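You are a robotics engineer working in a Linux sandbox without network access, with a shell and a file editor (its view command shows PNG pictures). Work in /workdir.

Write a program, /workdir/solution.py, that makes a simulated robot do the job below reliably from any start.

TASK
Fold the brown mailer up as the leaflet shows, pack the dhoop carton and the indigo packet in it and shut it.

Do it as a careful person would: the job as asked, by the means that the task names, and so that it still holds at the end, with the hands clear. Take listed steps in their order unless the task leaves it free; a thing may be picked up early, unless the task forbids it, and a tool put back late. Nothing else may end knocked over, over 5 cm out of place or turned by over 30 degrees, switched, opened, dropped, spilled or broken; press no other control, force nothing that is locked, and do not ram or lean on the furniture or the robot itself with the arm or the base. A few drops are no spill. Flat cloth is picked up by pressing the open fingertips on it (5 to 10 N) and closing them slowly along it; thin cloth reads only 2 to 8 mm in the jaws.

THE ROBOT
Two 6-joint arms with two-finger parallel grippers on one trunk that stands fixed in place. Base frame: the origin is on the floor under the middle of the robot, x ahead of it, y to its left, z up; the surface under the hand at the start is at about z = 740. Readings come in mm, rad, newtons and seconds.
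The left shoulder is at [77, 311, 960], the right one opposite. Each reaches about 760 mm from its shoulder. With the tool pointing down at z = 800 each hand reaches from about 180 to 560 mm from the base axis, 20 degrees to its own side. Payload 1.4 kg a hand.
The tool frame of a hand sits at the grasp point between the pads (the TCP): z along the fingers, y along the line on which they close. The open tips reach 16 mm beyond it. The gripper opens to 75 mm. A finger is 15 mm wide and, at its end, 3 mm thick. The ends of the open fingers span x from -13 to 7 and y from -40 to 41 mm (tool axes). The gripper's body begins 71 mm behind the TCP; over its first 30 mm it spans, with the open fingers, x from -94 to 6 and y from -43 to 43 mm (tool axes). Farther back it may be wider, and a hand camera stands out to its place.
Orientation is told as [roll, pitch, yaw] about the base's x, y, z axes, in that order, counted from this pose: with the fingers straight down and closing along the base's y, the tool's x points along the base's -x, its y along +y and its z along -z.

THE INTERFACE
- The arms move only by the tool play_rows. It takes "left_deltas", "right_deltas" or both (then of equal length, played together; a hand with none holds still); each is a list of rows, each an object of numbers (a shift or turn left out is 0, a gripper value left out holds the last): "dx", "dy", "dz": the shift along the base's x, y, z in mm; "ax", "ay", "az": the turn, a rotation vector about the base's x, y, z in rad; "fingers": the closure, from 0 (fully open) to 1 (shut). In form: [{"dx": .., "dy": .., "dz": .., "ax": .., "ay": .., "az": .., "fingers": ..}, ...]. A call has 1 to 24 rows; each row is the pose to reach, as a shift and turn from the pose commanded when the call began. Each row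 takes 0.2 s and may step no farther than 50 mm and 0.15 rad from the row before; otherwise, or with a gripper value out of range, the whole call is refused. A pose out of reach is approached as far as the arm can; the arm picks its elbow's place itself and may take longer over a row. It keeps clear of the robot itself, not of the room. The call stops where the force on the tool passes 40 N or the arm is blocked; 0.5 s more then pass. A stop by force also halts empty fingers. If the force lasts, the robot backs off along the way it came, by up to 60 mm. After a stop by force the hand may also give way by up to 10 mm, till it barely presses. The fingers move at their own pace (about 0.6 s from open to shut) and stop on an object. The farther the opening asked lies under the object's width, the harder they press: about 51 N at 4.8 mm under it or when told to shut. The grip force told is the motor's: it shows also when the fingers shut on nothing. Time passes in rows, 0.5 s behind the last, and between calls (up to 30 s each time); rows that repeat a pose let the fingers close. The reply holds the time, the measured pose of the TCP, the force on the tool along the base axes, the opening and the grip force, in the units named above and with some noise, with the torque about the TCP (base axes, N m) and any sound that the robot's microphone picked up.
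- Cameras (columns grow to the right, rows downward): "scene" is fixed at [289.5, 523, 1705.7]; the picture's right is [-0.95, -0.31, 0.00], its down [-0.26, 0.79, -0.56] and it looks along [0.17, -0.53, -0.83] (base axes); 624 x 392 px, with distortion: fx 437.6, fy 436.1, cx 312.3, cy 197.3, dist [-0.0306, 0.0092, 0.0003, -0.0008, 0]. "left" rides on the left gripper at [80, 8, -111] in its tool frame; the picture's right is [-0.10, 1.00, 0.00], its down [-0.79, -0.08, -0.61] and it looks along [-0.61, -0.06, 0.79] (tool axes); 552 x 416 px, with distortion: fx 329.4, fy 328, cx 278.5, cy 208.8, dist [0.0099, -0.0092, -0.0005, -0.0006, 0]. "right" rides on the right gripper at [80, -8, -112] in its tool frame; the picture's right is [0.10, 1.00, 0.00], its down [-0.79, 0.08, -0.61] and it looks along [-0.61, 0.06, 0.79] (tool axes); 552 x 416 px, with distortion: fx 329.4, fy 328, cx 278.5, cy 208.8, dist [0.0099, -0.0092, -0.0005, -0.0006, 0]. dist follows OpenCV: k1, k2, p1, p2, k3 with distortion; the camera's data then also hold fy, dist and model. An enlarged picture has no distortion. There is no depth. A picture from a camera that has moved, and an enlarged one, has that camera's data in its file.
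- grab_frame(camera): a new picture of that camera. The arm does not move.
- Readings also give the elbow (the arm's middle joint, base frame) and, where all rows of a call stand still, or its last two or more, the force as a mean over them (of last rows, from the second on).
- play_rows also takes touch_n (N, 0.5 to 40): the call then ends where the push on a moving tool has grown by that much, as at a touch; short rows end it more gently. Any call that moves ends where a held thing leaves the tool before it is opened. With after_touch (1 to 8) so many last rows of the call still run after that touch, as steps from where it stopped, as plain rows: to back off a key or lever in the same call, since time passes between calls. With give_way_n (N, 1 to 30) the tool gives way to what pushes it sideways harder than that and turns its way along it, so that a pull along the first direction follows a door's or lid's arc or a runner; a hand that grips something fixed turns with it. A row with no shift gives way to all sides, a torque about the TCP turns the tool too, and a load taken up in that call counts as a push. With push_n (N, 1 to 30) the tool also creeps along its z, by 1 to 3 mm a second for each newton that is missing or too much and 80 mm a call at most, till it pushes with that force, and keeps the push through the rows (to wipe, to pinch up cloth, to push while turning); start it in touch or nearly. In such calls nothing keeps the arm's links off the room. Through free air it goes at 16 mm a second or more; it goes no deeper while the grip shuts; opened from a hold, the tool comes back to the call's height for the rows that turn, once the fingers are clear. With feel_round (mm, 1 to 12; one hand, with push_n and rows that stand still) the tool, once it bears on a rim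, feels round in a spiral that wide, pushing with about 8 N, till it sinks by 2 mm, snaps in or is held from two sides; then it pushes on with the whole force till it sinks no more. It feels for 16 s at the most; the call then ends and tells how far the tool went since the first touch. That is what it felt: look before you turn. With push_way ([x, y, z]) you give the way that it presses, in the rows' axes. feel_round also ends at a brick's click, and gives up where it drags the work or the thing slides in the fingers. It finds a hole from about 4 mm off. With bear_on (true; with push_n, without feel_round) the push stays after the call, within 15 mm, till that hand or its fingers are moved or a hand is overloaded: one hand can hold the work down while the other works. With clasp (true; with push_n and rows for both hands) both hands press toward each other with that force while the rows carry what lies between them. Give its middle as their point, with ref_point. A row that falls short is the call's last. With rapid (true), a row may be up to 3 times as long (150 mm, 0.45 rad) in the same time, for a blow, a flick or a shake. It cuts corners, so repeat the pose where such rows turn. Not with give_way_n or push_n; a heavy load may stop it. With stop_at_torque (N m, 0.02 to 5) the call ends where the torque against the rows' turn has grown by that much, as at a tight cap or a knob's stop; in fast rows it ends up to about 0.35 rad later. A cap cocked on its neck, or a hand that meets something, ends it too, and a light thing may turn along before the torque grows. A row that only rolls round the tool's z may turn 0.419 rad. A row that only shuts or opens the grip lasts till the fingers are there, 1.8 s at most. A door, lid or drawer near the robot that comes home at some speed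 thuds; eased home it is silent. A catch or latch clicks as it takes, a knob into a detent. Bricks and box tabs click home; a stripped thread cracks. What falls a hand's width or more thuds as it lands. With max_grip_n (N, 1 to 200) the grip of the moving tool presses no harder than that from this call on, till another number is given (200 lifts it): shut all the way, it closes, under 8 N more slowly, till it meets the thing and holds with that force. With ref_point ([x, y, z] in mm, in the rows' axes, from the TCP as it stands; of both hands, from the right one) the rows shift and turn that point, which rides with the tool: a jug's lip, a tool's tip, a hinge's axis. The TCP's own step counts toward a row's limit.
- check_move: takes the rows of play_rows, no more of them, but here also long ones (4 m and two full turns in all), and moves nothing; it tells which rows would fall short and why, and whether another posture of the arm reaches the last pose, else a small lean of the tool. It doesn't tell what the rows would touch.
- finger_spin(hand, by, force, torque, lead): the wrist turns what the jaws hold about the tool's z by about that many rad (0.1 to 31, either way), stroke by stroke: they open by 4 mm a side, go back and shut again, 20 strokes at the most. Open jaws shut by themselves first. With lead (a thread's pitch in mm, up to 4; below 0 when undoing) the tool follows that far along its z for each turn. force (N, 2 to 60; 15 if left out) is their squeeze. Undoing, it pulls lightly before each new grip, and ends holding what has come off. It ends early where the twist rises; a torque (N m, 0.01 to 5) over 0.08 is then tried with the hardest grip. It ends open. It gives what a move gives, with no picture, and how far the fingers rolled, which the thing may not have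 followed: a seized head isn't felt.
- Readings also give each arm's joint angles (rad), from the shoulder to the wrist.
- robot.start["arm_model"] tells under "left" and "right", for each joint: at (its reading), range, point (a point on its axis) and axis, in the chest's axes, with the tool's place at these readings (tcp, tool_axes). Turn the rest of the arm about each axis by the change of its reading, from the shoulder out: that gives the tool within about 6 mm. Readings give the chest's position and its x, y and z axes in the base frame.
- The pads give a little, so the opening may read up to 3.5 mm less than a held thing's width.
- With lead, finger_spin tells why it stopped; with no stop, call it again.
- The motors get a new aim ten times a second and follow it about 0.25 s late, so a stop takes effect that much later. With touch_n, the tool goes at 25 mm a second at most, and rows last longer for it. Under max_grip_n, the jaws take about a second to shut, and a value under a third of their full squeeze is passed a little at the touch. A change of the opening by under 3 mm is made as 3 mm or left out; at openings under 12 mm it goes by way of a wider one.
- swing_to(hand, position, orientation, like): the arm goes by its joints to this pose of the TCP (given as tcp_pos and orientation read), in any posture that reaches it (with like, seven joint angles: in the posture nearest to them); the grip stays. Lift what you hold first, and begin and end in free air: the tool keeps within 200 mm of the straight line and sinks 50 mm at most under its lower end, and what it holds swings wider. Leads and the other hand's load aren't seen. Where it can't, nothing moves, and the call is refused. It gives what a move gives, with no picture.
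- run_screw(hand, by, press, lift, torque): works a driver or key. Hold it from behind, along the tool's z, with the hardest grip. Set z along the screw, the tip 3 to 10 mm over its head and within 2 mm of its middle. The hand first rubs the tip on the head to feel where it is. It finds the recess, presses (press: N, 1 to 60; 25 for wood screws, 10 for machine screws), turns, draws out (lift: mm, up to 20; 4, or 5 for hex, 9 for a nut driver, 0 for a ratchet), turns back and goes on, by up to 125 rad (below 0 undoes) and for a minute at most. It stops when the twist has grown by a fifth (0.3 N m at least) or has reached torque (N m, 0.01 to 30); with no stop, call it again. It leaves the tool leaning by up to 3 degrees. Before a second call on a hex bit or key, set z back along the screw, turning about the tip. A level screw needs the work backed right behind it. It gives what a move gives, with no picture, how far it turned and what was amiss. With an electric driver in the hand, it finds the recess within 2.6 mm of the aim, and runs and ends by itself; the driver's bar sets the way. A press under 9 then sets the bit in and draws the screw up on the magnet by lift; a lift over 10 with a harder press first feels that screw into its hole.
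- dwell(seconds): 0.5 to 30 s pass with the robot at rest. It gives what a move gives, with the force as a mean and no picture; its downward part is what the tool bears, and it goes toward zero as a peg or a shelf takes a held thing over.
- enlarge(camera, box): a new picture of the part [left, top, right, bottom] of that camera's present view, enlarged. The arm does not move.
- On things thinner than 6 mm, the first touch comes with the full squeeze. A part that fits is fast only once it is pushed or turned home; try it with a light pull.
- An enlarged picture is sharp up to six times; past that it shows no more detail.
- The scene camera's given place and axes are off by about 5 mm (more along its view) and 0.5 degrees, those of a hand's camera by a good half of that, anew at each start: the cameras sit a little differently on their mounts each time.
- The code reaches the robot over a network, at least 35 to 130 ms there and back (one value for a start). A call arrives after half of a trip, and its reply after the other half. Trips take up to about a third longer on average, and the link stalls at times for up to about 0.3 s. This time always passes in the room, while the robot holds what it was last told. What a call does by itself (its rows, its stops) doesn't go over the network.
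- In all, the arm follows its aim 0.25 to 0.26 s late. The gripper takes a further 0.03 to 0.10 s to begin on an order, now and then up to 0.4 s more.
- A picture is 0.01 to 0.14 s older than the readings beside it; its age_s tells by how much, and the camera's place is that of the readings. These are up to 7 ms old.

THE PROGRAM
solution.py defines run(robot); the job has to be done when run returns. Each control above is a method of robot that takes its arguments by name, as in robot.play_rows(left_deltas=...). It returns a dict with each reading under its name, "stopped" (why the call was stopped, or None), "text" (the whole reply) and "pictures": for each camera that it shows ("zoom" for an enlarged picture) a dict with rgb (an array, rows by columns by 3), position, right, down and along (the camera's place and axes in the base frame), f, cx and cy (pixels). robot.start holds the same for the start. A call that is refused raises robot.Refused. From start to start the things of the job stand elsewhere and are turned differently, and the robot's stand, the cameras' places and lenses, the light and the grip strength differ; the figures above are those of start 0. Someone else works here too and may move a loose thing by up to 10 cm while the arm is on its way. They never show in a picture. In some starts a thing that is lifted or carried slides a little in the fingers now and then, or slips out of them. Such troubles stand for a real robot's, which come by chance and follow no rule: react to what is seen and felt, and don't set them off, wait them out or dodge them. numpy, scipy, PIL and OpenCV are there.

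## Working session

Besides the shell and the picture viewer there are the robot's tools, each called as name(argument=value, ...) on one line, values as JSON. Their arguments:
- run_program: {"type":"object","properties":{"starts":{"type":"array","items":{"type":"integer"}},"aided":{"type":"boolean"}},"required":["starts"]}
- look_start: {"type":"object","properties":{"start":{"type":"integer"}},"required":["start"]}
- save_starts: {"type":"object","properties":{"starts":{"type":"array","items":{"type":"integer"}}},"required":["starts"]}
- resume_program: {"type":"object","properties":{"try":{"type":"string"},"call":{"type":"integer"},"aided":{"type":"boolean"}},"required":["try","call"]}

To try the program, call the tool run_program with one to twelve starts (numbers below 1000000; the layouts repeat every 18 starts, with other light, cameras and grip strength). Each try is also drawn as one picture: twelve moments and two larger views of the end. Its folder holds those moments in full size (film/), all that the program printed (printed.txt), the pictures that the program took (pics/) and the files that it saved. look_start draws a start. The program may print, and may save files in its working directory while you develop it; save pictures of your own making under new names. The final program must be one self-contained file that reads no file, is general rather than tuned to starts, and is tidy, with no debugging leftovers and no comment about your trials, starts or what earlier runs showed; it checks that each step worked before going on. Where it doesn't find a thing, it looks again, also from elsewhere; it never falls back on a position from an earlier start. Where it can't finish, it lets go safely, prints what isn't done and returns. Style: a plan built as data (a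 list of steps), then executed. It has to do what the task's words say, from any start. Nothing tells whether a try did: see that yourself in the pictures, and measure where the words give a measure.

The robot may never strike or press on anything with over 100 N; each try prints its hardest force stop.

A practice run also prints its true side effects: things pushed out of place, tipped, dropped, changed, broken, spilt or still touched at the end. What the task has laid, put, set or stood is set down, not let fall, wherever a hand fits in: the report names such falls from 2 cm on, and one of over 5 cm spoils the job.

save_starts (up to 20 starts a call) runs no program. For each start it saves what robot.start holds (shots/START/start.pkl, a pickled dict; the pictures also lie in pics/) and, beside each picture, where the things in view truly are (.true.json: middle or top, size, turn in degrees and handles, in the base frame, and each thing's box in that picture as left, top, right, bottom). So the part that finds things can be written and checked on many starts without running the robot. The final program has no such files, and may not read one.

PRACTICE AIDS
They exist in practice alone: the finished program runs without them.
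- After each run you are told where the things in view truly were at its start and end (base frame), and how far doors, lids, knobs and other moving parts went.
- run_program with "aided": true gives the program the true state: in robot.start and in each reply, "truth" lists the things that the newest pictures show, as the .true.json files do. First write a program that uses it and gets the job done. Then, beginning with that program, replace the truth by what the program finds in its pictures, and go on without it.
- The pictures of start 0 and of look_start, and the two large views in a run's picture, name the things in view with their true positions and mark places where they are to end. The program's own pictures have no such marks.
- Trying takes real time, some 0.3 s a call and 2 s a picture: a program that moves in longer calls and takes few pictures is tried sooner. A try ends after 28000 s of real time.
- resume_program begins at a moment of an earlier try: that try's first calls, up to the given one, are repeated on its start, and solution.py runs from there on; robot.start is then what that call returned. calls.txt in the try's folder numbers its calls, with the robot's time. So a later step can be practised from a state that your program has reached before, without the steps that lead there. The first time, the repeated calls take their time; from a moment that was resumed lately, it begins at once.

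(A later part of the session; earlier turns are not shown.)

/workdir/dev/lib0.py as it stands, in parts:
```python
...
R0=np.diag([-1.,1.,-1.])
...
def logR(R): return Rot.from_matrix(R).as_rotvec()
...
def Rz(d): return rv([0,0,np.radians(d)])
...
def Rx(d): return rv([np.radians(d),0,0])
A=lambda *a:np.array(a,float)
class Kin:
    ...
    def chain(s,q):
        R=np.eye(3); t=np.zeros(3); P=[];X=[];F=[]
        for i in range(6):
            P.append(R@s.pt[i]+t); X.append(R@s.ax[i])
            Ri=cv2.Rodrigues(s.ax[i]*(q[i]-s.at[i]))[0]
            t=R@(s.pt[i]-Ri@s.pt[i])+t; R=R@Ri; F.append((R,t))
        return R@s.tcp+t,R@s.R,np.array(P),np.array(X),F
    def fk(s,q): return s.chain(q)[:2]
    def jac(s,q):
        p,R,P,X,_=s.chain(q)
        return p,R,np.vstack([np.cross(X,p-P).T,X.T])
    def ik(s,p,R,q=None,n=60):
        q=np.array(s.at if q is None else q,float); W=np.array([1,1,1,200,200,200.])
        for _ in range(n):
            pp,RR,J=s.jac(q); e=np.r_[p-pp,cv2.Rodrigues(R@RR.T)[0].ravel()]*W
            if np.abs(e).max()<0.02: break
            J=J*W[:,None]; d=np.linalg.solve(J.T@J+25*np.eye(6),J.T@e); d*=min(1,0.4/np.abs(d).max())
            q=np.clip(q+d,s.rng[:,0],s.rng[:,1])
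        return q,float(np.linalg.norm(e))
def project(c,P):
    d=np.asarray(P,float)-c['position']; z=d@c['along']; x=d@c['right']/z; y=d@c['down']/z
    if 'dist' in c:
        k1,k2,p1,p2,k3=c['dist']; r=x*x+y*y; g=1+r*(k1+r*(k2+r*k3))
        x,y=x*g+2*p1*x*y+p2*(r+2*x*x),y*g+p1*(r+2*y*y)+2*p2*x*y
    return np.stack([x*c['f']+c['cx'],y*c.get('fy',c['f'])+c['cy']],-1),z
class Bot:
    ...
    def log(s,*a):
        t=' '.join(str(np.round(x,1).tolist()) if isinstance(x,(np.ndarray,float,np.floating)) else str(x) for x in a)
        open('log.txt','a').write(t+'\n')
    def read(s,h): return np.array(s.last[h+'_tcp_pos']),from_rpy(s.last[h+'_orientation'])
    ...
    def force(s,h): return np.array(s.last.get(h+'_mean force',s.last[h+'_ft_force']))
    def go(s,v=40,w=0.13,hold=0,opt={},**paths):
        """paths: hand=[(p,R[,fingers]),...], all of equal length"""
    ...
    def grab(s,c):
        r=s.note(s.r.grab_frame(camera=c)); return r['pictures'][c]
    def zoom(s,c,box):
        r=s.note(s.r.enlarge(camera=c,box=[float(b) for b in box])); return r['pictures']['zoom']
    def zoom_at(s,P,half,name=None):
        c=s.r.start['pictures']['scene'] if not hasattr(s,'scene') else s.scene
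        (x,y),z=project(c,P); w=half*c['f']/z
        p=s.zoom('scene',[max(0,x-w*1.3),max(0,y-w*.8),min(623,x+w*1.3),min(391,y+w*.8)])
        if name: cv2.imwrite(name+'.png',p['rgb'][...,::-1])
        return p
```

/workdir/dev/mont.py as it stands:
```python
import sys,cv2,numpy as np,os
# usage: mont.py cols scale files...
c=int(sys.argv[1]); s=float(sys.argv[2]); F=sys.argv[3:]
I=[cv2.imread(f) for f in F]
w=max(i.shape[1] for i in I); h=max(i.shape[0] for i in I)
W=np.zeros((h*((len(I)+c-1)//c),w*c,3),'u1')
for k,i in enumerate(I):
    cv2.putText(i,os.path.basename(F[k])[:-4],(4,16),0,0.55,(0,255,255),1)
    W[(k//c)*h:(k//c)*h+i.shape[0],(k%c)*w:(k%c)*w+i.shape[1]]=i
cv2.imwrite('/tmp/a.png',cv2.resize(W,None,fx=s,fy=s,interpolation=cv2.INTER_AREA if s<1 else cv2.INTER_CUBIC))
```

```bash
cd /workdir; cat > dev/cal2.py <<'E'
import sys; sys.path.insert(0,'dev')
from lib0 import *
from scipy.optimize import least_squares
np.set_printoptions(suppress=True,linewidth=200,precision=2)
O=pickle.load(open('/tmp/calout.pkl','rb'))
def grav(k,q):
    p,R,P,X,F=k.chain(q)
    C=[(P[1]+P[2])/2,(P[2]+P[3])/2,P[4],P[5],p+R@A(-35,0,-85)]; M=[1.47,.98,.47,.4,.7]; first=[1,2,3,4,5]
    t=np.zeros(6)
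    for c,m,f in zip(C,M,first):
        for j in range(f+1): t[j]+=np.cross((c-P[j])/1000,[0,0,-9.81*m])@X[j]
    return t
for d,Z in O.items():
  for h in('left','right'):
    k=Kin(Z['model'][h],A(0,0,960.2)); D=[s for s in Z['D'] if s['h']==h and s['n']>100]
    e=np.array([np.r_[k.fk(s['q'])[0]-s['read'][0],np.degrees(logR(k.fk(s['q'])[1]@s['read'][1].T))] for s in D])
    G=[grav(k,s['q']) for s in D]; Js=[k.jac(s['q']) for s in D]
    for mode in(0,1,2):
        rows=[];y=[]
        for s,g,(p,R,J) in zip(D,G,Js):
            cam=R@A(80,0,-111); Mx=np.zeros((6,6)); Mx[:3,:3]=R; Mx[3:,3:]=R; Mx[:3,3:]=np.cross(R.T,-cam).T
            B=np.zeros((6,3)); B[0,0]=B[1,1]=1; B[:,2]=np.r_[np.cross([0,0,1],p-A(400,0,0)),0,0,1]
            rows.append(np.hstack([J,Mx,B,J*g*(mode>0),J*np.tanh(g/.1)*(mode>1)])); y.append(s['x'])
        W=A(1,1,1,200,200,200); Am=np.vstack([r*W[:,None] for r in rows]); Y=np.concatenate([v*W for v in y])
        sd=np.r_[[.05]*6,[3]*3,[.006]*3,.4,.4,.003,[.02]*6,[.02]*6]
        x=np.linalg.solve(Am.T@Am+np.diag(.5/sd**2),Am.T@Y); r=((Y-Am@x).reshape(-1,6)/W); r[:,3:]*=57.3
        print(d[9:],h[0],mode,'res',r.std(0),'off',np.degrees(x[:6]),'cam',x[6:9],np.degrees(x[9:12]), *(('cmp',np.degrees(x[16:21])) if mode else ()),*(('bl',np.degrees(x[22:27])) if mode>1 else ()))
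print('fk-read',e.std(0), np.array(G).mean(0))
E
python3 dev/cal2.py
```

```text
start5 l 0 res [1.02 1.05 0.6  0.16 0.26 0.25] off [ 0.03 -0.16  0.16  0.9   0.99  0.94] cam [-1.54 -0.01  1.68] [ 0.04 -0.17 -0.01]
start5 l 1 res [0.78 1.   0.61 0.15 0.26 0.23] off [ 0.04 -0.28  0.21  0.83  0.91  0.92] cam [-1.53  0.04  2.16] [-0.11  0.02 -0.01] cmp [ 0.01 -0.04  0.47  0.24 -1.43]
start5 l 2 res [0.68 0.9  0.6  0.17 0.24 0.25] off [ 0.08 -0.27  0.65  0.86  0.99  1.09] cam [-1.68 -0.    2.38] [-0.02  0.04 -0.02] cmp [ 0.   -0.15  0.28  0.31 -0.1 ] bl [-0.04  0.1   0.2  -0.02 -0.73]
start5 r 0 res [0.9  0.84 0.99 0.27 0.27 0.14] off [ 1.44 -0.85  0.63 -2.02  1.9  -1.57] cam [-2.1  -1.92  2.86] [-0.33  0.07  0.03]
start5 r 1 res [0.92 0.84 0.82 0.24 0.22 0.14] off [ 1.54 -1.53 -1.77 -1.71  1.93 -1.3 ] cam [-1.48 -1.79  3.69] [-0.21 -0.16  0.03] cmp [ 0.13  0.42 -0.14 -0.14  0.85]
start5 r 2 res [0.91 0.8  0.82 0.22 0.2  0.13] off [ 1.62 -1.48 -1.38 -1.66  1.64 -0.89] cam [-1.39 -1.96  3.89] [-0.25 -0.24  0.04] cmp [ 0.12  0.38 -0.26 -0.62  0.13] bl [ 0.02 -0.22  0.17  0.5   1.21]
start7 l 0 res [0.9  1.01 2.09 0.28 0.25 0.3 ] off [-1.05  0.41  0.38  0.7  -2.   -0.06] cam [-2.    2.53  3.13] [ 0.27 -0.47 -0.07]
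start7 l 1 res [0.95 0.88 1.85 0.25 0.18 0.3 ] off [-1.06 -0.67  1.48  0.69 -2.02 -0.04] cam [-1.68  2.13  5.  ] [ 0.16 -0.5  -0.06] cmp [ 0.09 -0.24  0.78  0.36 -0.89]
start7 l 2 res [0.83 0.85 1.87 0.23 0.21 0.29] off [-1.06 -0.55  1.18  0.5  -2.03  0.05] cam [-1.7   2.19  5.01] [ 0.13 -0.48 -0.06] cmp [ 0.09 -0.23  0.69 -0.26 -0.05] bl [-0.09  0.19  0.28  0.19 -0.56]
start7 r 0 res [0.67 0.97 1.11 0.11 0.15 0.2 ] off [ 0.36 -0.69  1.21 -2.17 -0.26 -0.43] cam [-2.    1.92  1.07] [ 0.16 -0.11 -0.06]
start7 r 1 res [0.55 0.8  0.74 0.15 0.15 0.18] off [ 0.39 -2.19  1.12 -1.92 -0.33 -0.38] cam [-2.44  1.55  3.36] [ 0.16 -0.14 -0.05] cmp [0.12 0.05 0.28 0.79 0.31]
start7 r 2 res [0.56 0.8  0.74 0.17 0.13 0.18] off [ 0.4  -1.86  1.15 -1.92 -0.33 -0.32] cam [-2.43  1.53  3.38] [ 0.16 -0.16 -0.05] cmp [0.11 0.01 0.19 0.52 0.04] bl [-0.3   0.18  0.08  0.06  0.33]
start13 l 0 res [1.09 1.58 1.26 0.29 0.3  0.22] off [-1.57  0.69 -0.57  2.31 -2.21 -0.7 ] cam [1.3  0.17 0.75] [ 0.   -0.27  0.01]
start13 l 1 res [1.09 1.61 1.1  0.32 0.28 0.22] off [-1.54  1.26 -0.87  2.2  -2.2  -0.64] cam [1.29 0.35 0.38] [ 0.   -0.26 -0.  ] cmp [-0.06  0.05  0.02 -0.23 -0.78]
start13 l 2 res [1.02 1.62 1.1  0.31 0.28 0.2 ] off [-1.52  1.1  -0.69  0.62 -2.2  -0.54] cam [1.31 0.36 0.46] [ 0.01 -0.24 -0.  ] cmp [-0.07  0.04 -0.08 -0.52 -0.09] bl [ 0.18 -0.11  1.68  0.09 -0.46]
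start13 r 0 res [0.77 0.83 0.75 0.16 0.13 0.22] off [-0.28  0.65  0.05 -0.31 -0.92 -5.02] cam [ 1.16 -0.8  -1.31] [ 0.21 -0.08 -0.05]
start13 r 1 res [0.67 0.83 0.69 0.13 0.11 0.22] off [-0.28 -0.05 -1.53 -0.23 -0.88 -5.03] cam [ 0.87 -0.68  0.16] [ 0.18 -0.02 -0.05] cmp [0.05 0.28 0.42 0.07 0.38]
start13 r 2 res [0.62 0.83 0.68 0.14 0.08 0.22] off [-0.27  0.01 -1.01 -0.31 -0.85 -4.97] cam [ 0.89 -0.7   0.1 ] [ 0.14 -0.03 -0.05] cmp [ 0.05  0.21  0.33 -0.65  0.05] bl [ 0.   -0.16  0.18  0.15  0.44]
fk-read [0.21 0.24 0.3  0.05 0.05 0.06] [ 0.    9.43  5.34  0.57  0.09 -0.01]
```

```bash
cd /workdir
cat >> dev/lib0.py <<'E'
OFF={5:{'left':[0.03,-0.16,0.16,0.9,0.99,0.94],'right':[1.44,-0.85,0.63,-2.02,1.9,-1.57]},
     7:{'left':[-1.05,0.41,0.38,0.7,-2.,-0.06],'right':[0.36,-0.69,1.21,-2.17,-0.26,-0.43]}}
class TBot(Bot):
    """true-pose control of the finger tip in the mailer's frame"""
    def setup(s,start,o,yaw):
        s.off={h:np.radians(OFF[start][h]) for h in s.cmd}; s.o=A(*o,740); s.M=Rz(yaw+90); s.qq={h:s.q(h) for h in s.cmd}
    def conv(s,h,p,R):
        R=s.M@R; P=s.o+s.M@np.array(p,float)-R@A(0,0,16)
        q,e=s.kin[h].ik(P,R,s.qq[h]); s.qq[h]=q
        if e>1: s.log('IK',h,e,np.array(p,float),np.degrees(q))
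        return s.kin[h].fk(q-s.off[h])
    def mv(s,v=40,w=.13,hold=0,opt={},**paths):
        return s.go(v=v,w=w,hold=hold,opt=opt,**{h:[s.conv(h,*x[:2])+tuple(x[2:]) for x in P] for h,P in paths.items()})
    def tip(s,h):
        q,_=s.kin[h].ik(*s.read(h),s.q(h)); p,R=s.kin[h].fk(q+s.off[h]); return s.M.T@(p+R@A(0,0,16)-s.o)
    def W(s,*p): return s.o+s.M@A(*p)
    def st(s,tag,*names):
        m=s.truth['brown mailer']
        s.log(tag,'t',s.last['clock'],*[x for h in s.cmd for x in(h[0],s.tip(h),s.M.T@s.force(h))],'| box',s.M.T@(np.array(m['centre'])-s.o),m['yaw'],m['tilt'],{n:s.truth[n]['now'] for n in names if n in s.truth})
def tool(z,x):
    z=np.array(z,float); z/=np.linalg.norm(z); x=np.array(x,float); x=x-z*(x@z); x/=np.linalg.norm(x)
    return np.array([x,np.cross(z,x),z]).T
E
cat > dev/e2.py <<'E'
def run(robot):
    b=TBot(robot); b.setup(5,(393,37),-84); out=[]
    cam=robot.start['pictures']['scene']['position']; b.log(cam)
    tip=A(-20,150,150); d=b.M.T@(cam-b.W(*tip)); d/=np.linalg.norm(d); b.log(d*100)
    z=A(0,0,-1)+d*d[2]; z/=np.linalg.norm(z)
    for name,x in(('side',np.cross(z,d)*np.sign(-np.cross(z,d)[0])),('front',d)):
        R=tool(z,x)
        for f in(1,0):
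            b.mv(left=[(tip,R,f)],hold=4)
            P=b.W(*tip); R1=b.M@R
            out.append((name,f,P,R1,b.zoom_at(P-R1@A(20,0,110),150),b.zoom_at(P-R1@A(10,0,40),60)))
            if f==1: out.append(b.zoom('left',[232,140,324,209]))
    pickle.dump(out,open('g.pkl','wb'))
E
cat dev/lib0.py dev/e2.py > solution.py
```

```text
(no output)
```

run_program(starts=[5])

```text
start 5: the program ran to its end; ended at 8 s after 14 calls; force stops 0; side effects: none; picture: runs/006_start5/film.png
truly, at the start (base frame, mm): brown mailer middle [393.0, 37.0, 741.0], turned -84.0 degrees; dhoop carton middle [391.0, 367.0, 749.0], turned 173.0 degrees; brown mailer inside top [397.0, 37.0, 743.0], turned -84.0 degrees; indigo packet middle [427.0, -303.0, 751.0], turned -109.0 degrees; brown mailer left wall top middle [376.0, 198.0, 741.0], turned to 0.0 degrees (shut 90.0, open 0.0); brown mailer left inner wall middle [373.0, 233.0, 741.0], turned to 0.0 degrees (shut 90.0, open 0.0); brown mailer left outer wall middle [380.0, 162.0, 741.0], turned to -0.0 degrees (shut 90.0, open 0.0); brown mailer left front ear middle [294.0, 142.0, 741.0], turned to -0.0 degrees (shut 90.0, open 0.0); brown mailer right front ear middle [317.0, -86.0, 741.0], turned to -0.0 degrees (shut 90.0, open 0.0); brown mailer left back ear middle [468.0, 160.0, 741.0], turned to 0.0 degrees (shut 90.0, open 0.0); brown mailer front wall middle [304.0, 28.0, 741.0], turned to 0.0 degrees (shut 90.0, open 0.0); brown mailer right outer wall middle [406.0, -88.0, 741.0], turned to -0.0 degrees (shut 90.0, open 0.0); brown mailer right wall top middle [409.0, -124.0, 741.0], turned to 0.0 degrees (shut 90.0, open 0.0); brown mailer right inner wall middle [413.0, -159.0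, 741.0], turned to 0.0 degrees (shut 90.0, open 0.0); brown mailer back wall middle [481.0, 46.0, 741.0], turned to -0.0 degrees (shut 90.0, open 0.0); brown mailer left lid wing middle [558.0, 161.0, 741.0], turned to 0.0 degrees (shut 90.0, open 0.0)
truly, at the end (base frame, mm): brown mailer middle [393.0, 37.0, 741.0], turned -84.0 degrees; dhoop carton middle [391.0, 367.0, 749.0], turned 173.0 degrees; brown mailer inside top [397.0, 37.0, 743.0], turned -84.0 degrees; indigo packet middle [427.0, -303.0, 751.0], turned -109.0 degrees; brown mailer left back ear middle [468.0, 160.0, 741.0], turned to 0.0 degrees (shut 90.0, open 0.0); brown mailer back wall middle [481.0, 46.0, 741.0], turned to -0.0 degrees (shut 90.0, open 0.0); brown mailer left lid wing middle [558.0, 161.0, 741.0], turned to 0.0 degrees (shut 90.0, open 0.0); brown mailer lid middle [568.0, 55.0, 741.0], turned to -0.0 degrees (shut 90.0, open 0.0); brown mailer left outer wall middle [380.0, 162.0, 741.0], turned to -0.0 degrees (shut 90.0, open 0.0); brown mailer left wall top middle [376.0, 198.0, 741.0], turned to 0.0 degrees (shut 90.0, open 0.0); brown mailer left inner wall middle [373.0, 233.0, 741.0], turned to 0.0 degrees (shut 90.0, open 0.0); brown mailer right back ear middle [492.0, -68.0, 741.0], turned to 0.0 degrees (shut 90.0, open 0.0); brown mailer tuck flap middle [652.0, 64.0, 741.0], turned to -0.0 degrees (shut 90.0, open 0.0); brown mailer right lid wing middle [579.0, -50.0, 741.0], turned to 0.0 degrees (shut 90.0, open 0.0); brown mailer left front ear middle [294.0, 142.0, 741.0], turned to -0.0 degrees (shut 90.0, open 0.0); brown mailer front wall middle [304.0, 28.0, 741.0], turned to 0.0 degrees (shut 90.0, open 0.0)
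truly, parts that move: brown mailer left wall top turns from 90 (shut) to 0 (open) degrees: 0 at the start, 0 to 0 on the way, 0 at the end; brown mailer left inner wall turns from 90 (shut) to 0 (open) degrees: 0 at the start, 0 to 0 on the way, 0 at the end; brown mailer left outer wall turns from 90 (shut) to 0 (open) degrees: -0 at the start, -0 to -0 on the way, -0 at the end; brown mailer left front ear turns from 90 (shut) to 0 (open) degrees: -0 at the start, -0 to -0 on the way, -0 at the end; brown mailer right front ear turns from 90 (shut) to 0 (open) degrees: -0 at the start, -0 to -0 on the way, -0 at the end; brown mailer left back ear turns from 90 (shut) to 0 (open) degrees: 0 at the start, 0 to 0 on the way, 0 at the end; brown mailer front wall turns from 90 (shut) to 0 (open) degrees: 0 at the start, 0 to 0 on the way, 0 at the end; brown mailer right outer wall turns from 90 (shut) to 0 (open) degrees: -0 at the start, -0 to -0 on the way, -0 at the end
```

```bash
cd /workdir; d=$(ls -d runs/* | tail -1); cat $d/log.txt; python3 dev/mont.py 3 1 $d/pics/*zoom.png
```

```text
[137.5, 666.5, 1451.4]
[-21.8, 65.1, 72.7]
IK left 205.3 [-20.0, 150.0, 150.0] [29.1, 65.2, 23.9, 88.0, 115.6, 63.0]
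IK left 201.0 [-20.0, 150.0, 150.0] [29.1, 64.7, 25.3, 88.0, 115.6, 63.0]
IK left 214.7 [-20.0, 150.0, 150.0] [35.9, 75.7, 14.2, 88.0, 111.1, -21.4]
  >> left hand out of reach, approached as far as the arm can: row 5 (row 5: joint 4 at its end (1 is at the shoulder); short by 3.0 mm and 0.122 rad)
IK left 243.3 [-20.0, 150.0, 150.0] [35.9, 64.4, 34.1, 88.0, 111.2, -21.7]
  >> left hand out of reach, approached as far as the arm can: row 2 (row 2: joint 4 at its end (1 is at the shoulder); short by 12.0 mm and 0.035 rad)
```

View /tmp/a.png

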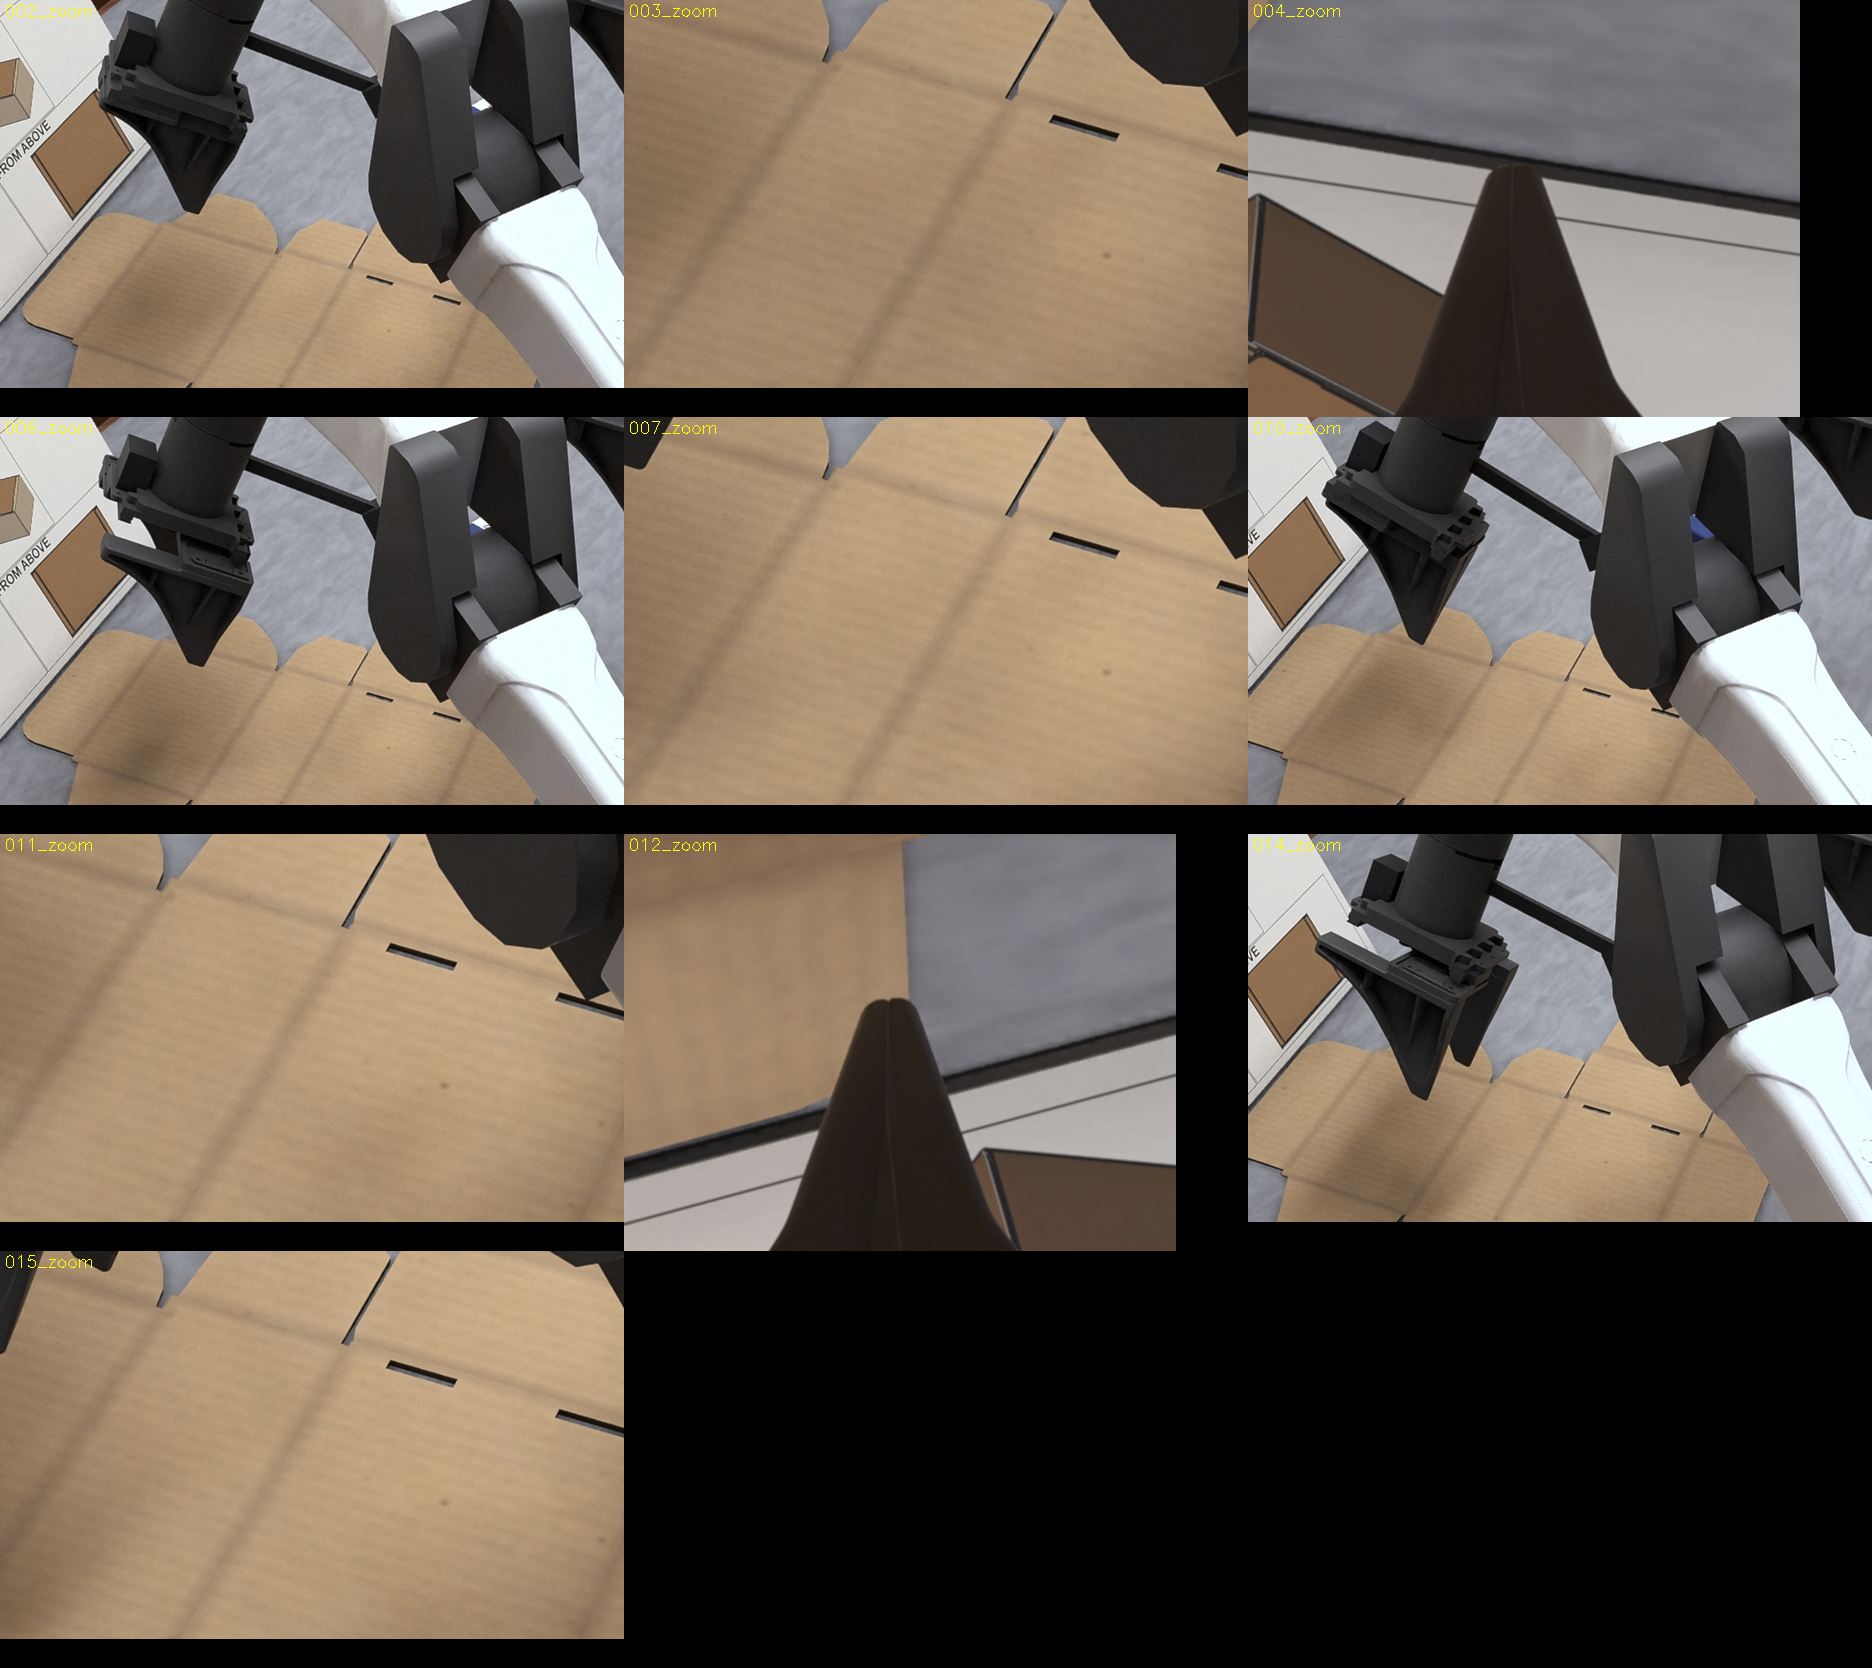

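```bash
cd /workdir; cat > dev/e2.py <<'E'
def run(robot):
    b=TBot(robot); b.setup(5,(393,37),-84); out=[]
    b.mv(right=[(A(-40,-130,190),tool((0,.79,-.61),(0,-1,0)),0)],left=[(A(-40,110,130),R0,1)],hold=3)
    for yaw,f in((0,1),(-90,1),(-90,0)):
        R=Rz(yaw)@R0
        b.mv(left=[(A(-60 if yaw==0 else -40,110,130),R,f)],hold=4)
        p=b.zoom('right',[190,60,370,300])
        out.append((b.read('left'),b.read('right'),p))
    pickle.dump((out,robot.start['arm_model']),open('g.pkl','wb'))
    # lifting test on the front wall
    N=['front wall','left front ear']
    Rr=Rx(25)@Rz(20)@R0
    b.mv(right=[(A(10,-50,120),Rr,1),(A(10,-50,15),Rr,1)],left=[(A(-135,60,130),Rz(-60)@R0,1),(A(-135,60,100),Rz(-60)@R0,1)],hold=2)
    b.mv(right=[(A(10,-50,-8),Rr,1)],hold=3); b.st('hold')
    Rl=tool((.45,-.3,-1),(-1,0,0))
    b.mv(left=[(A(-135,50,10),Rl,1)],hold=2); b.st('above')
    for z in (2,-1,-4):
        b.mv(left=[(A(-135,50,z),Rl,1)],hold=3); b.st('down')
    b.mv(left=[(A(-135,50,-1),Rl,1)],hold=3)
    for u,z in((-125,-1),(-120,-1),(-115,-1),(-113,5),(-112,12),(-105,25),(-90,42),(-60,55)):
        b.mv(left=[(A(u,50,z),Rl,1)],hold=3,v=4); b.grab('left'); b.st('push',*N)
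    b.mv(left=[(A(-125,50,55),Rl,1)],hold=3,v=8); b.grab('left'); b.st('back',*N)
E
cat dev/lib0.py dev/e2.py > solution.py
```

```text
(no output)
```

run_program(starts=[5], aided=true)

```text
start 5: the program ran to its end; ended at 43 s after 32 calls; force stops 0; side effects: order box is still touched; picture: runs/007_start5/film.png
truly, at the start (base frame, mm): brown mailer middle [393.0, 37.0, 741.0], turned -84.0 degrees; dhoop carton middle [391.0, 367.0, 749.0], turned 173.0 degrees; brown mailer inside top [397.0, 37.0, 743.0], turned -84.0 degrees; indigo packet middle [427.0, -303.0, 751.0], turned -109.0 degrees; brown mailer left wall top middle [376.0, 198.0, 741.0], turned to 0.0 degrees (shut 90.0, open 0.0); brown mailer left inner wall middle [373.0, 233.0, 741.0], turned to 0.0 degrees (shut 90.0, open 0.0); brown mailer left outer wall middle [380.0, 162.0, 741.0], turned to -0.0 degrees (shut 90.0, open 0.0); brown mailer left front ear middle [294.0, 142.0, 741.0], turned to -0.0 degrees (shut 90.0, open 0.0); brown mailer right front ear middle [317.0, -86.0, 741.0], turned to -0.0 degrees (shut 90.0, open 0.0); brown mailer left back ear middle [468.0, 160.0, 741.0], turned to 0.0 degrees (shut 90.0, open 0.0); brown mailer front wall middle [304.0, 28.0, 741.0], turned to 0.0 degrees (shut 90.0, open 0.0); brown mailer right outer wall middle [406.0, -88.0, 741.0], turned to -0.0 degrees (shut 90.0, open 0.0); brown mailer right wall top middle [409.0, -124.0, 741.0], turned to 0.0 degrees (shut 90.0, open 0.0); brown mailer right inner wall middle [413.0, -159.0, 741.0], turned to 0.0 degrees (shut 90.0, open 0.0); brown mailer back wall middle [481.0, 46.0, 741.0], turned to -0.0 degrees (shut 90.0, open 0.0); brown mailer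 left lid wing middle [558.0, 161.0, 741.0], turned to 0.0 degrees (shut 90.0, open 0.0)
truly, at the end (base frame, mm): brown mailer middle [393.0, 37.0, 741.0], turned -84.0 degrees; dhoop carton middle [391.0, 367.0, 749.0], turned 173.0 degrees; brown mailer inside top [397.0, 37.0, 743.0], turned -84.0 degrees; indigo packet middle [427.0, -303.0, 751.0], turned -109.0 degrees; brown mailer right outer wall middle [406.0, -88.0, 741.0], turned to 0.0 degrees (shut 90.0, open 0.0); brown mailer right back ear middle [492.0, -68.0, 741.0], turned to 0.0 degrees (shut 90.0, open 0.0); brown mailer back wall middle [481.0, 46.0, 741.0], turned to -0.0 degrees (shut 90.0, open 0.0); brown mailer right wall top middle [409.0, -124.0, 741.0], turned to -0.0 degrees (shut 90.0, open 0.0); brown mailer right front ear middle [317.0, -86.0, 741.0], turned to 0.0 degrees (shut 90.0, open 0.0); brown mailer front wall middle [304.0, 28.0, 741.0], turned to 0.0 degrees (shut 90.0, open 0.0); brown mailer left front ear middle [294.0, 142.0, 742.0], turned to 0.0 degrees (shut 90.0, open 0.0); brown mailer right inner wall middle [413.0, -159.0, 741.0], turned to 0.0 degrees (shut 90.0, open 0.0); brown mailer right lid wing middle [579.0, -50.0, 741.0], turned to 0.0 degrees (shut 90.0, open 0.0); brown mailer lid middle [568.0, 55.0, 741.0], turned to -0.0 degrees (shut 90.0, open 0.0); brown mailer left outer wall middle [380.0, 162.0, 741.0], turned to -0.0 degrees (shut 90.0, open 0.0); brown mailer left back ear middle [468.0, 160.0, 741.0], turned to 0.0 degrees (shut 90.0, open 0.0)
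truly, parts that move: brown mailer left wall top turns from 90 (shut) to 0 (open) degrees: 0 at the start, 0 to 0 on the way, 0 at the end; brown mailer left inner wall turns from 90 (shut) to 0 (open) degrees: 0 at the start, 0 to 0 on the way, 0 at the end; brown mailer left outer wall turns from 90 (shut) to 0 (open) degrees: -0 at the start, -0 to -0 on the way, -0 at the end; brown mailer left front ear turns from 90 (shut) to 0 (open) degrees: -0 at the start, -0 to -0 on the way, 0 at the end; brown mailer right front ear turns from 90 (shut) to 0 (open) degrees: -0 at the start, -0 to -0 on the way, 0 at the end; brown mailer left back ear turns from 90 (shut) to 0 (open) degrees: 0 at the start, 0 to 0 on the way, 0 at the end; brown mailer front wall turns from 90 (shut) to 0 (open) degrees: 0 at the start, 0 to 0 on the way, 0 at the end; brown mailer right outer wall turns from 90 (shut) to 0 (open) degrees: -0 at the start, -0 to -0 on the way, 0 at the end
```

```bash
cd /workdir; d=$(ls -d runs/* | tail -1); cat $d/log.txt; python3 dev/mont.py 4 0.8 $d/pics/*zoom.png $(ls $d/pics/*left.png | tail -9 | sed -n '2p;3p;5p;8p;9p')
```

```text
hold t 17.1 l [-134.2, 61.1, 103.0] [-0.1, 0.2, 0.5] r [13.6, -48.3, 7.1] [1.0, -0.7, 6.9] | box [0.0, 0.0, 1.0] -84.0 0 {}
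  >> left hand out of reach, approached as far as the arm can: row 8 (row 8: the arm would meet the robot's body; short by 7.0 mm and 0.105 rad)
above t 19.3 l [-136.2, 52.1, 35.2] [1.4, -2.5, 0.7] r [13.6, -48.3, 7.1] [1.9, -0.7, 6.3] | box [0.0, 0.0, 1.0] -84.0 0 {}
  >> left hand out of reach, approached as far as the arm can: row 1 (row 1: the arm would meet the robot's body; short by 8.0 mm and 0.0 rad)
down t 20.1 l [-136.6, 51.9, 35.1] [0.8, -2.2, -0.7] r [13.5, -48.3, 7.1] [0.8, -1.4, 4.8] | box [0.0, 0.0, 1.0] -84.0 0 {}
  >> left hand out of reach, approached as far as the arm can: row 2 (row 2: the arm would meet the robot's body; short by 3.0 mm and 0.0 rad)
down t 21.1 l [-136.6, 51.9, 35.1] [1.3, -1.4, 0.1] r [13.5, -48.3, 7.1] [1.7, -0.9, 5.1] | box [0.0, 0.0, 1.0] -84.0 0 {}
  >> left hand out of reach, approached as far as the arm can: row 3 (row 3: the arm would meet the robot's body; short by 3.0 mm and 0.0 rad)
down t 22.3 l [-136.6, 51.9, 35.1] [0.6, -1.0, -0.3] r [13.5, -48.3, 7.1] [1.1, -0.4, 5.5] | box [0.0, 0.0, 1.0] -84.0 0 {}
push t 25.5 l [-127.6, 51.5, 37.4] [-1.7, 0.9, 0.6] r [13.5, -48.3, 7.1] [1.1, -0.4, 5.2] | box [0.0, 0.0, 1.0] -84.0 0 {'front wall': 0.0, 'left front ear': 0.0}
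push t 27.2 l [-122.0, 50.9, 38.4] [-1.9, 1.2, 0.3] r [13.5, -48.3, 7.1] [1.0, -0.4, 5.2] | box [0.0, 0.0, 1.0] -84.0 0 {'front wall': 0.0, 'left front ear': 0.0}
push t 28.9 l [-117.4, 51.9, 37.7] [-1.7, 1.3, 0.6] r [13.5, -48.3, 7.1] [1.1, -0.7, 5.3] | box [0.0, 0.0, 1.0] -84.0 0 {'front wall': 0.0, 'left front ear': 0.0}
push t 30.6 l [-116.2, 52.9, 41.9] [-0.0, -0.1, -1.8] r [13.5, -48.3, 7.1] [0.6, -0.5, 5.6] | box [0.0, 0.0, 1.0] -84.0 0 {'front wall': 0.0, 'left front ear': 0.0}
push t 32.3 l [-115.0, 52.3, 48.8] [-0.2, -0.6, -1.4] r [13.5, -48.3, 7.1] [1.2, -0.5, 5.5] | box [0.0, 0.0, 1.0] -84.0 0 {'front wall': 0.0, 'left front ear': 0.0}
push t 34.4 l [-108.2, 52.7, 60.6] [-0.3, -0.5, -2.6] r [13.5, -48.3, 7.1] [1.0, -0.8, 5.7] | box [0.0, 0.0, 1.0] -84.0 0 {'front wall': 0.0, 'left front ear': 0.0}
push t 36.9 l [-93.0, 51.4, 78.5] [-1.8, 1.0, -0.7] r [13.5, -48.3, 7.1] [1.0, -0.4, 5.4] | box [0.0, 0.0, 1.0] -84.0 0 {'front wall': 0.0, 'left front ear': 0.0}
push t 40.0 l [-62.0, 50.2, 92.2] [-2.0, 1.4, -0.2] r [13.5, -48.3, 7.1] [0.9, -0.5, 5.5] | box [0.0, 0.0, 1.0] -84.0 0 {'front wall': 0.0, 'left front ear': 0.0}
back t 43.1 l [-127.0, 52.6, 92.2] [2.2, -1.3, -0.2] r [13.5, -48.3, 7.1] [0.9, -0.4, 5.5] | box [0.0, 0.0, 1.0] -84.0 0 {'front wall': 0.0, 'left front ear': 0.0}
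```

View /tmp/a.png

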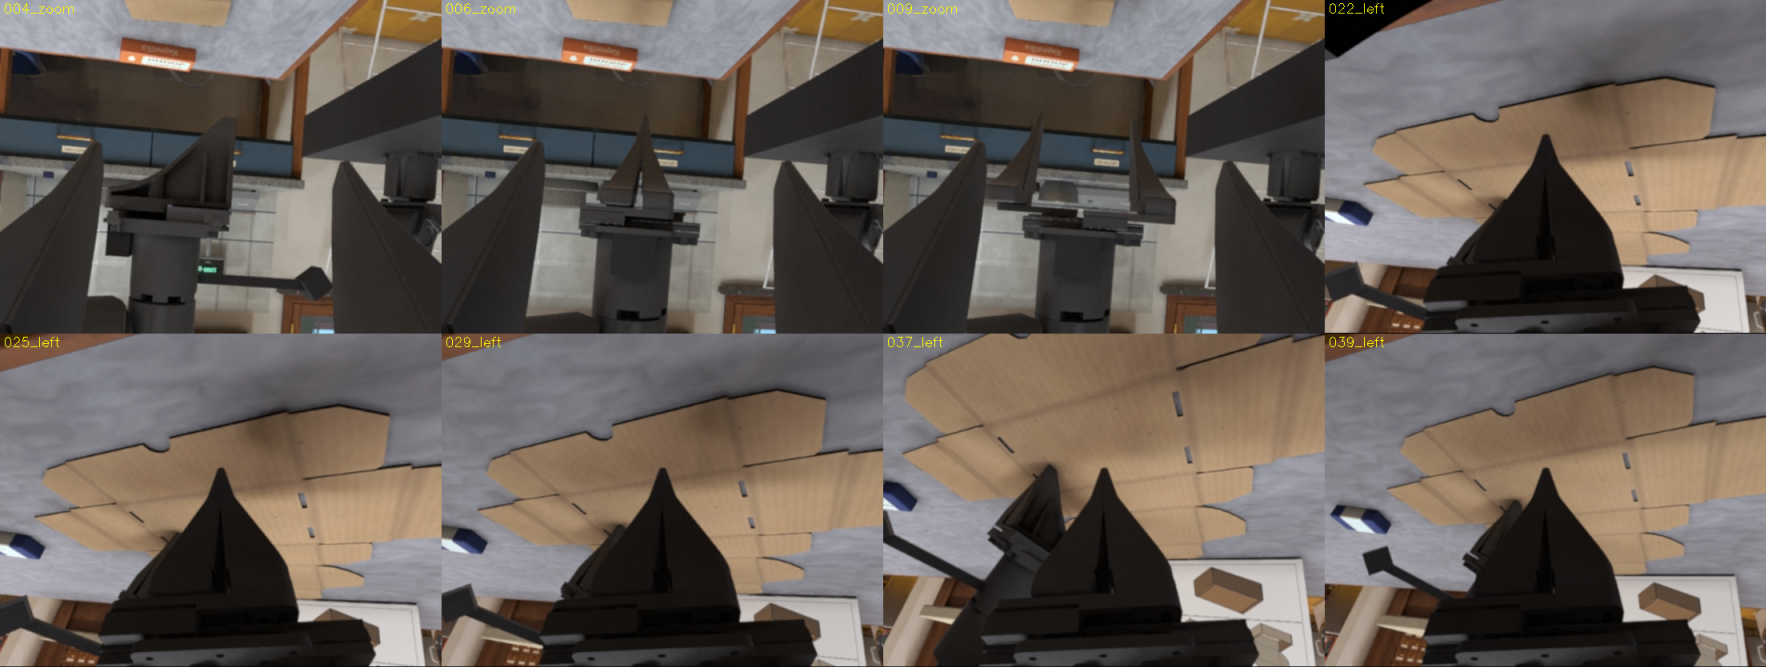

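```bash
cd /workdir; cat > dev/g.py <<'E'
import sys; sys.path.insert(0,'dev')
from lib0 import *
out,m=pickle.load(open('runs/007_start5/g.pkl','rb'))
K={h:Kin(m[h],A(0,0,960.2)) for h in m}
def true(h,pr):
    q,_=K[h].ik(*pr,K[h].at); return K[h].fk(q+np.radians(OFF[5][h]))
I=[];S=3
for (l,r,p),ax in zip(out,(0,1,1)):
    pl,Rl=true('left',l); pr,Rr=true('right',r); D=Rr@r[1].T
    c=dict(p); c['position']=pr+D@(p['position']-r[0])+Rr@A(-2,-2,2.8)
    for k in('right','down','along'): c[k]=D@p[k]
    a=np.arange(-110,110,1/S) if ax==0 else np.arange(-80,80,1/S); z=np.arange(-160,35,1/S)
    P=pl+a[None,:,None]*Rl[:,ax]+z[:,None,None]*Rl[:,2]
    xy,_=project(c,P); im=cv2.remap(p['rgb'],xy[...,0].astype('f'),xy[...,1].astype('f'),cv2.INTER_CUBIC)
    im=(255*(im/255.)**.6).astype('u1')
    for k in range(-100,101,20):
        x=int((k-a[0])*S); cv2.line(im,(x,0),(x,999),(0,200,200),1); cv2.putText(im,str(k),(x,12),0,.4,(255,255,0))
    for k in range(-160,21,20):
        y=int((k+160)*S); cv2.line(im,(0,y),(999,y),(0,200,200),1); cv2.putText(im,str(k),(0,y),0,.4,(255,255,0))
    I.append(im); print(Rl.T@(c['position']-pl))
cv2.imwrite('/tmp/a.png',np.hstack(I)[...,::-1])
E
python3 dev/g.py; cp /tmp/a.png /tmp/g.png
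python3 - <<'E'
import sys; sys.path.insert(0,'/workdir/dev')
from lib0 import *
# table edges / leaflet: rectify every start's scene picture on the table plane
I=[]
for s in range(18):
    c=pickle.load(open(f'/workdir/shots/{s}/start.pkl','rb'))['pictures']['scene']
    X=np.arange(1000,50,-4.); Y=np.arange(700,-600,-4.)
    P=np.stack(np.broadcast_arrays(X[:,None],Y[None,:],740.),-1); xy,z=project(c,P)
    im=cv2.remap(c['rgb'],xy[...,0].astype('f'),xy[...,1].astype('f'),cv2.INTER_LINEAR).copy()
    for x in(200,700): cv2.line(im,(0,int((1000-x)/4)),(999,int((1000-x)/4)),(0,255,0),1)
    cv2.line(im,(175,0),(175,999),(0,255,0),1); cv2.putText(im,str(s),(3,15),0,.5,(0,255,255),2)
    I.append(im)
cv2.imwrite('/tmp/b.png',np.vstack([np.hstack(I[i*6:i*6+6]) for i in range(3)])[...,::-1])
E
```

```text
[ -28.9803668  -386.71112865  -63.72149561]
[-386.60744205    3.63297637  -63.06056776]
[-386.66375934    7.57222031  -62.07555291]
```

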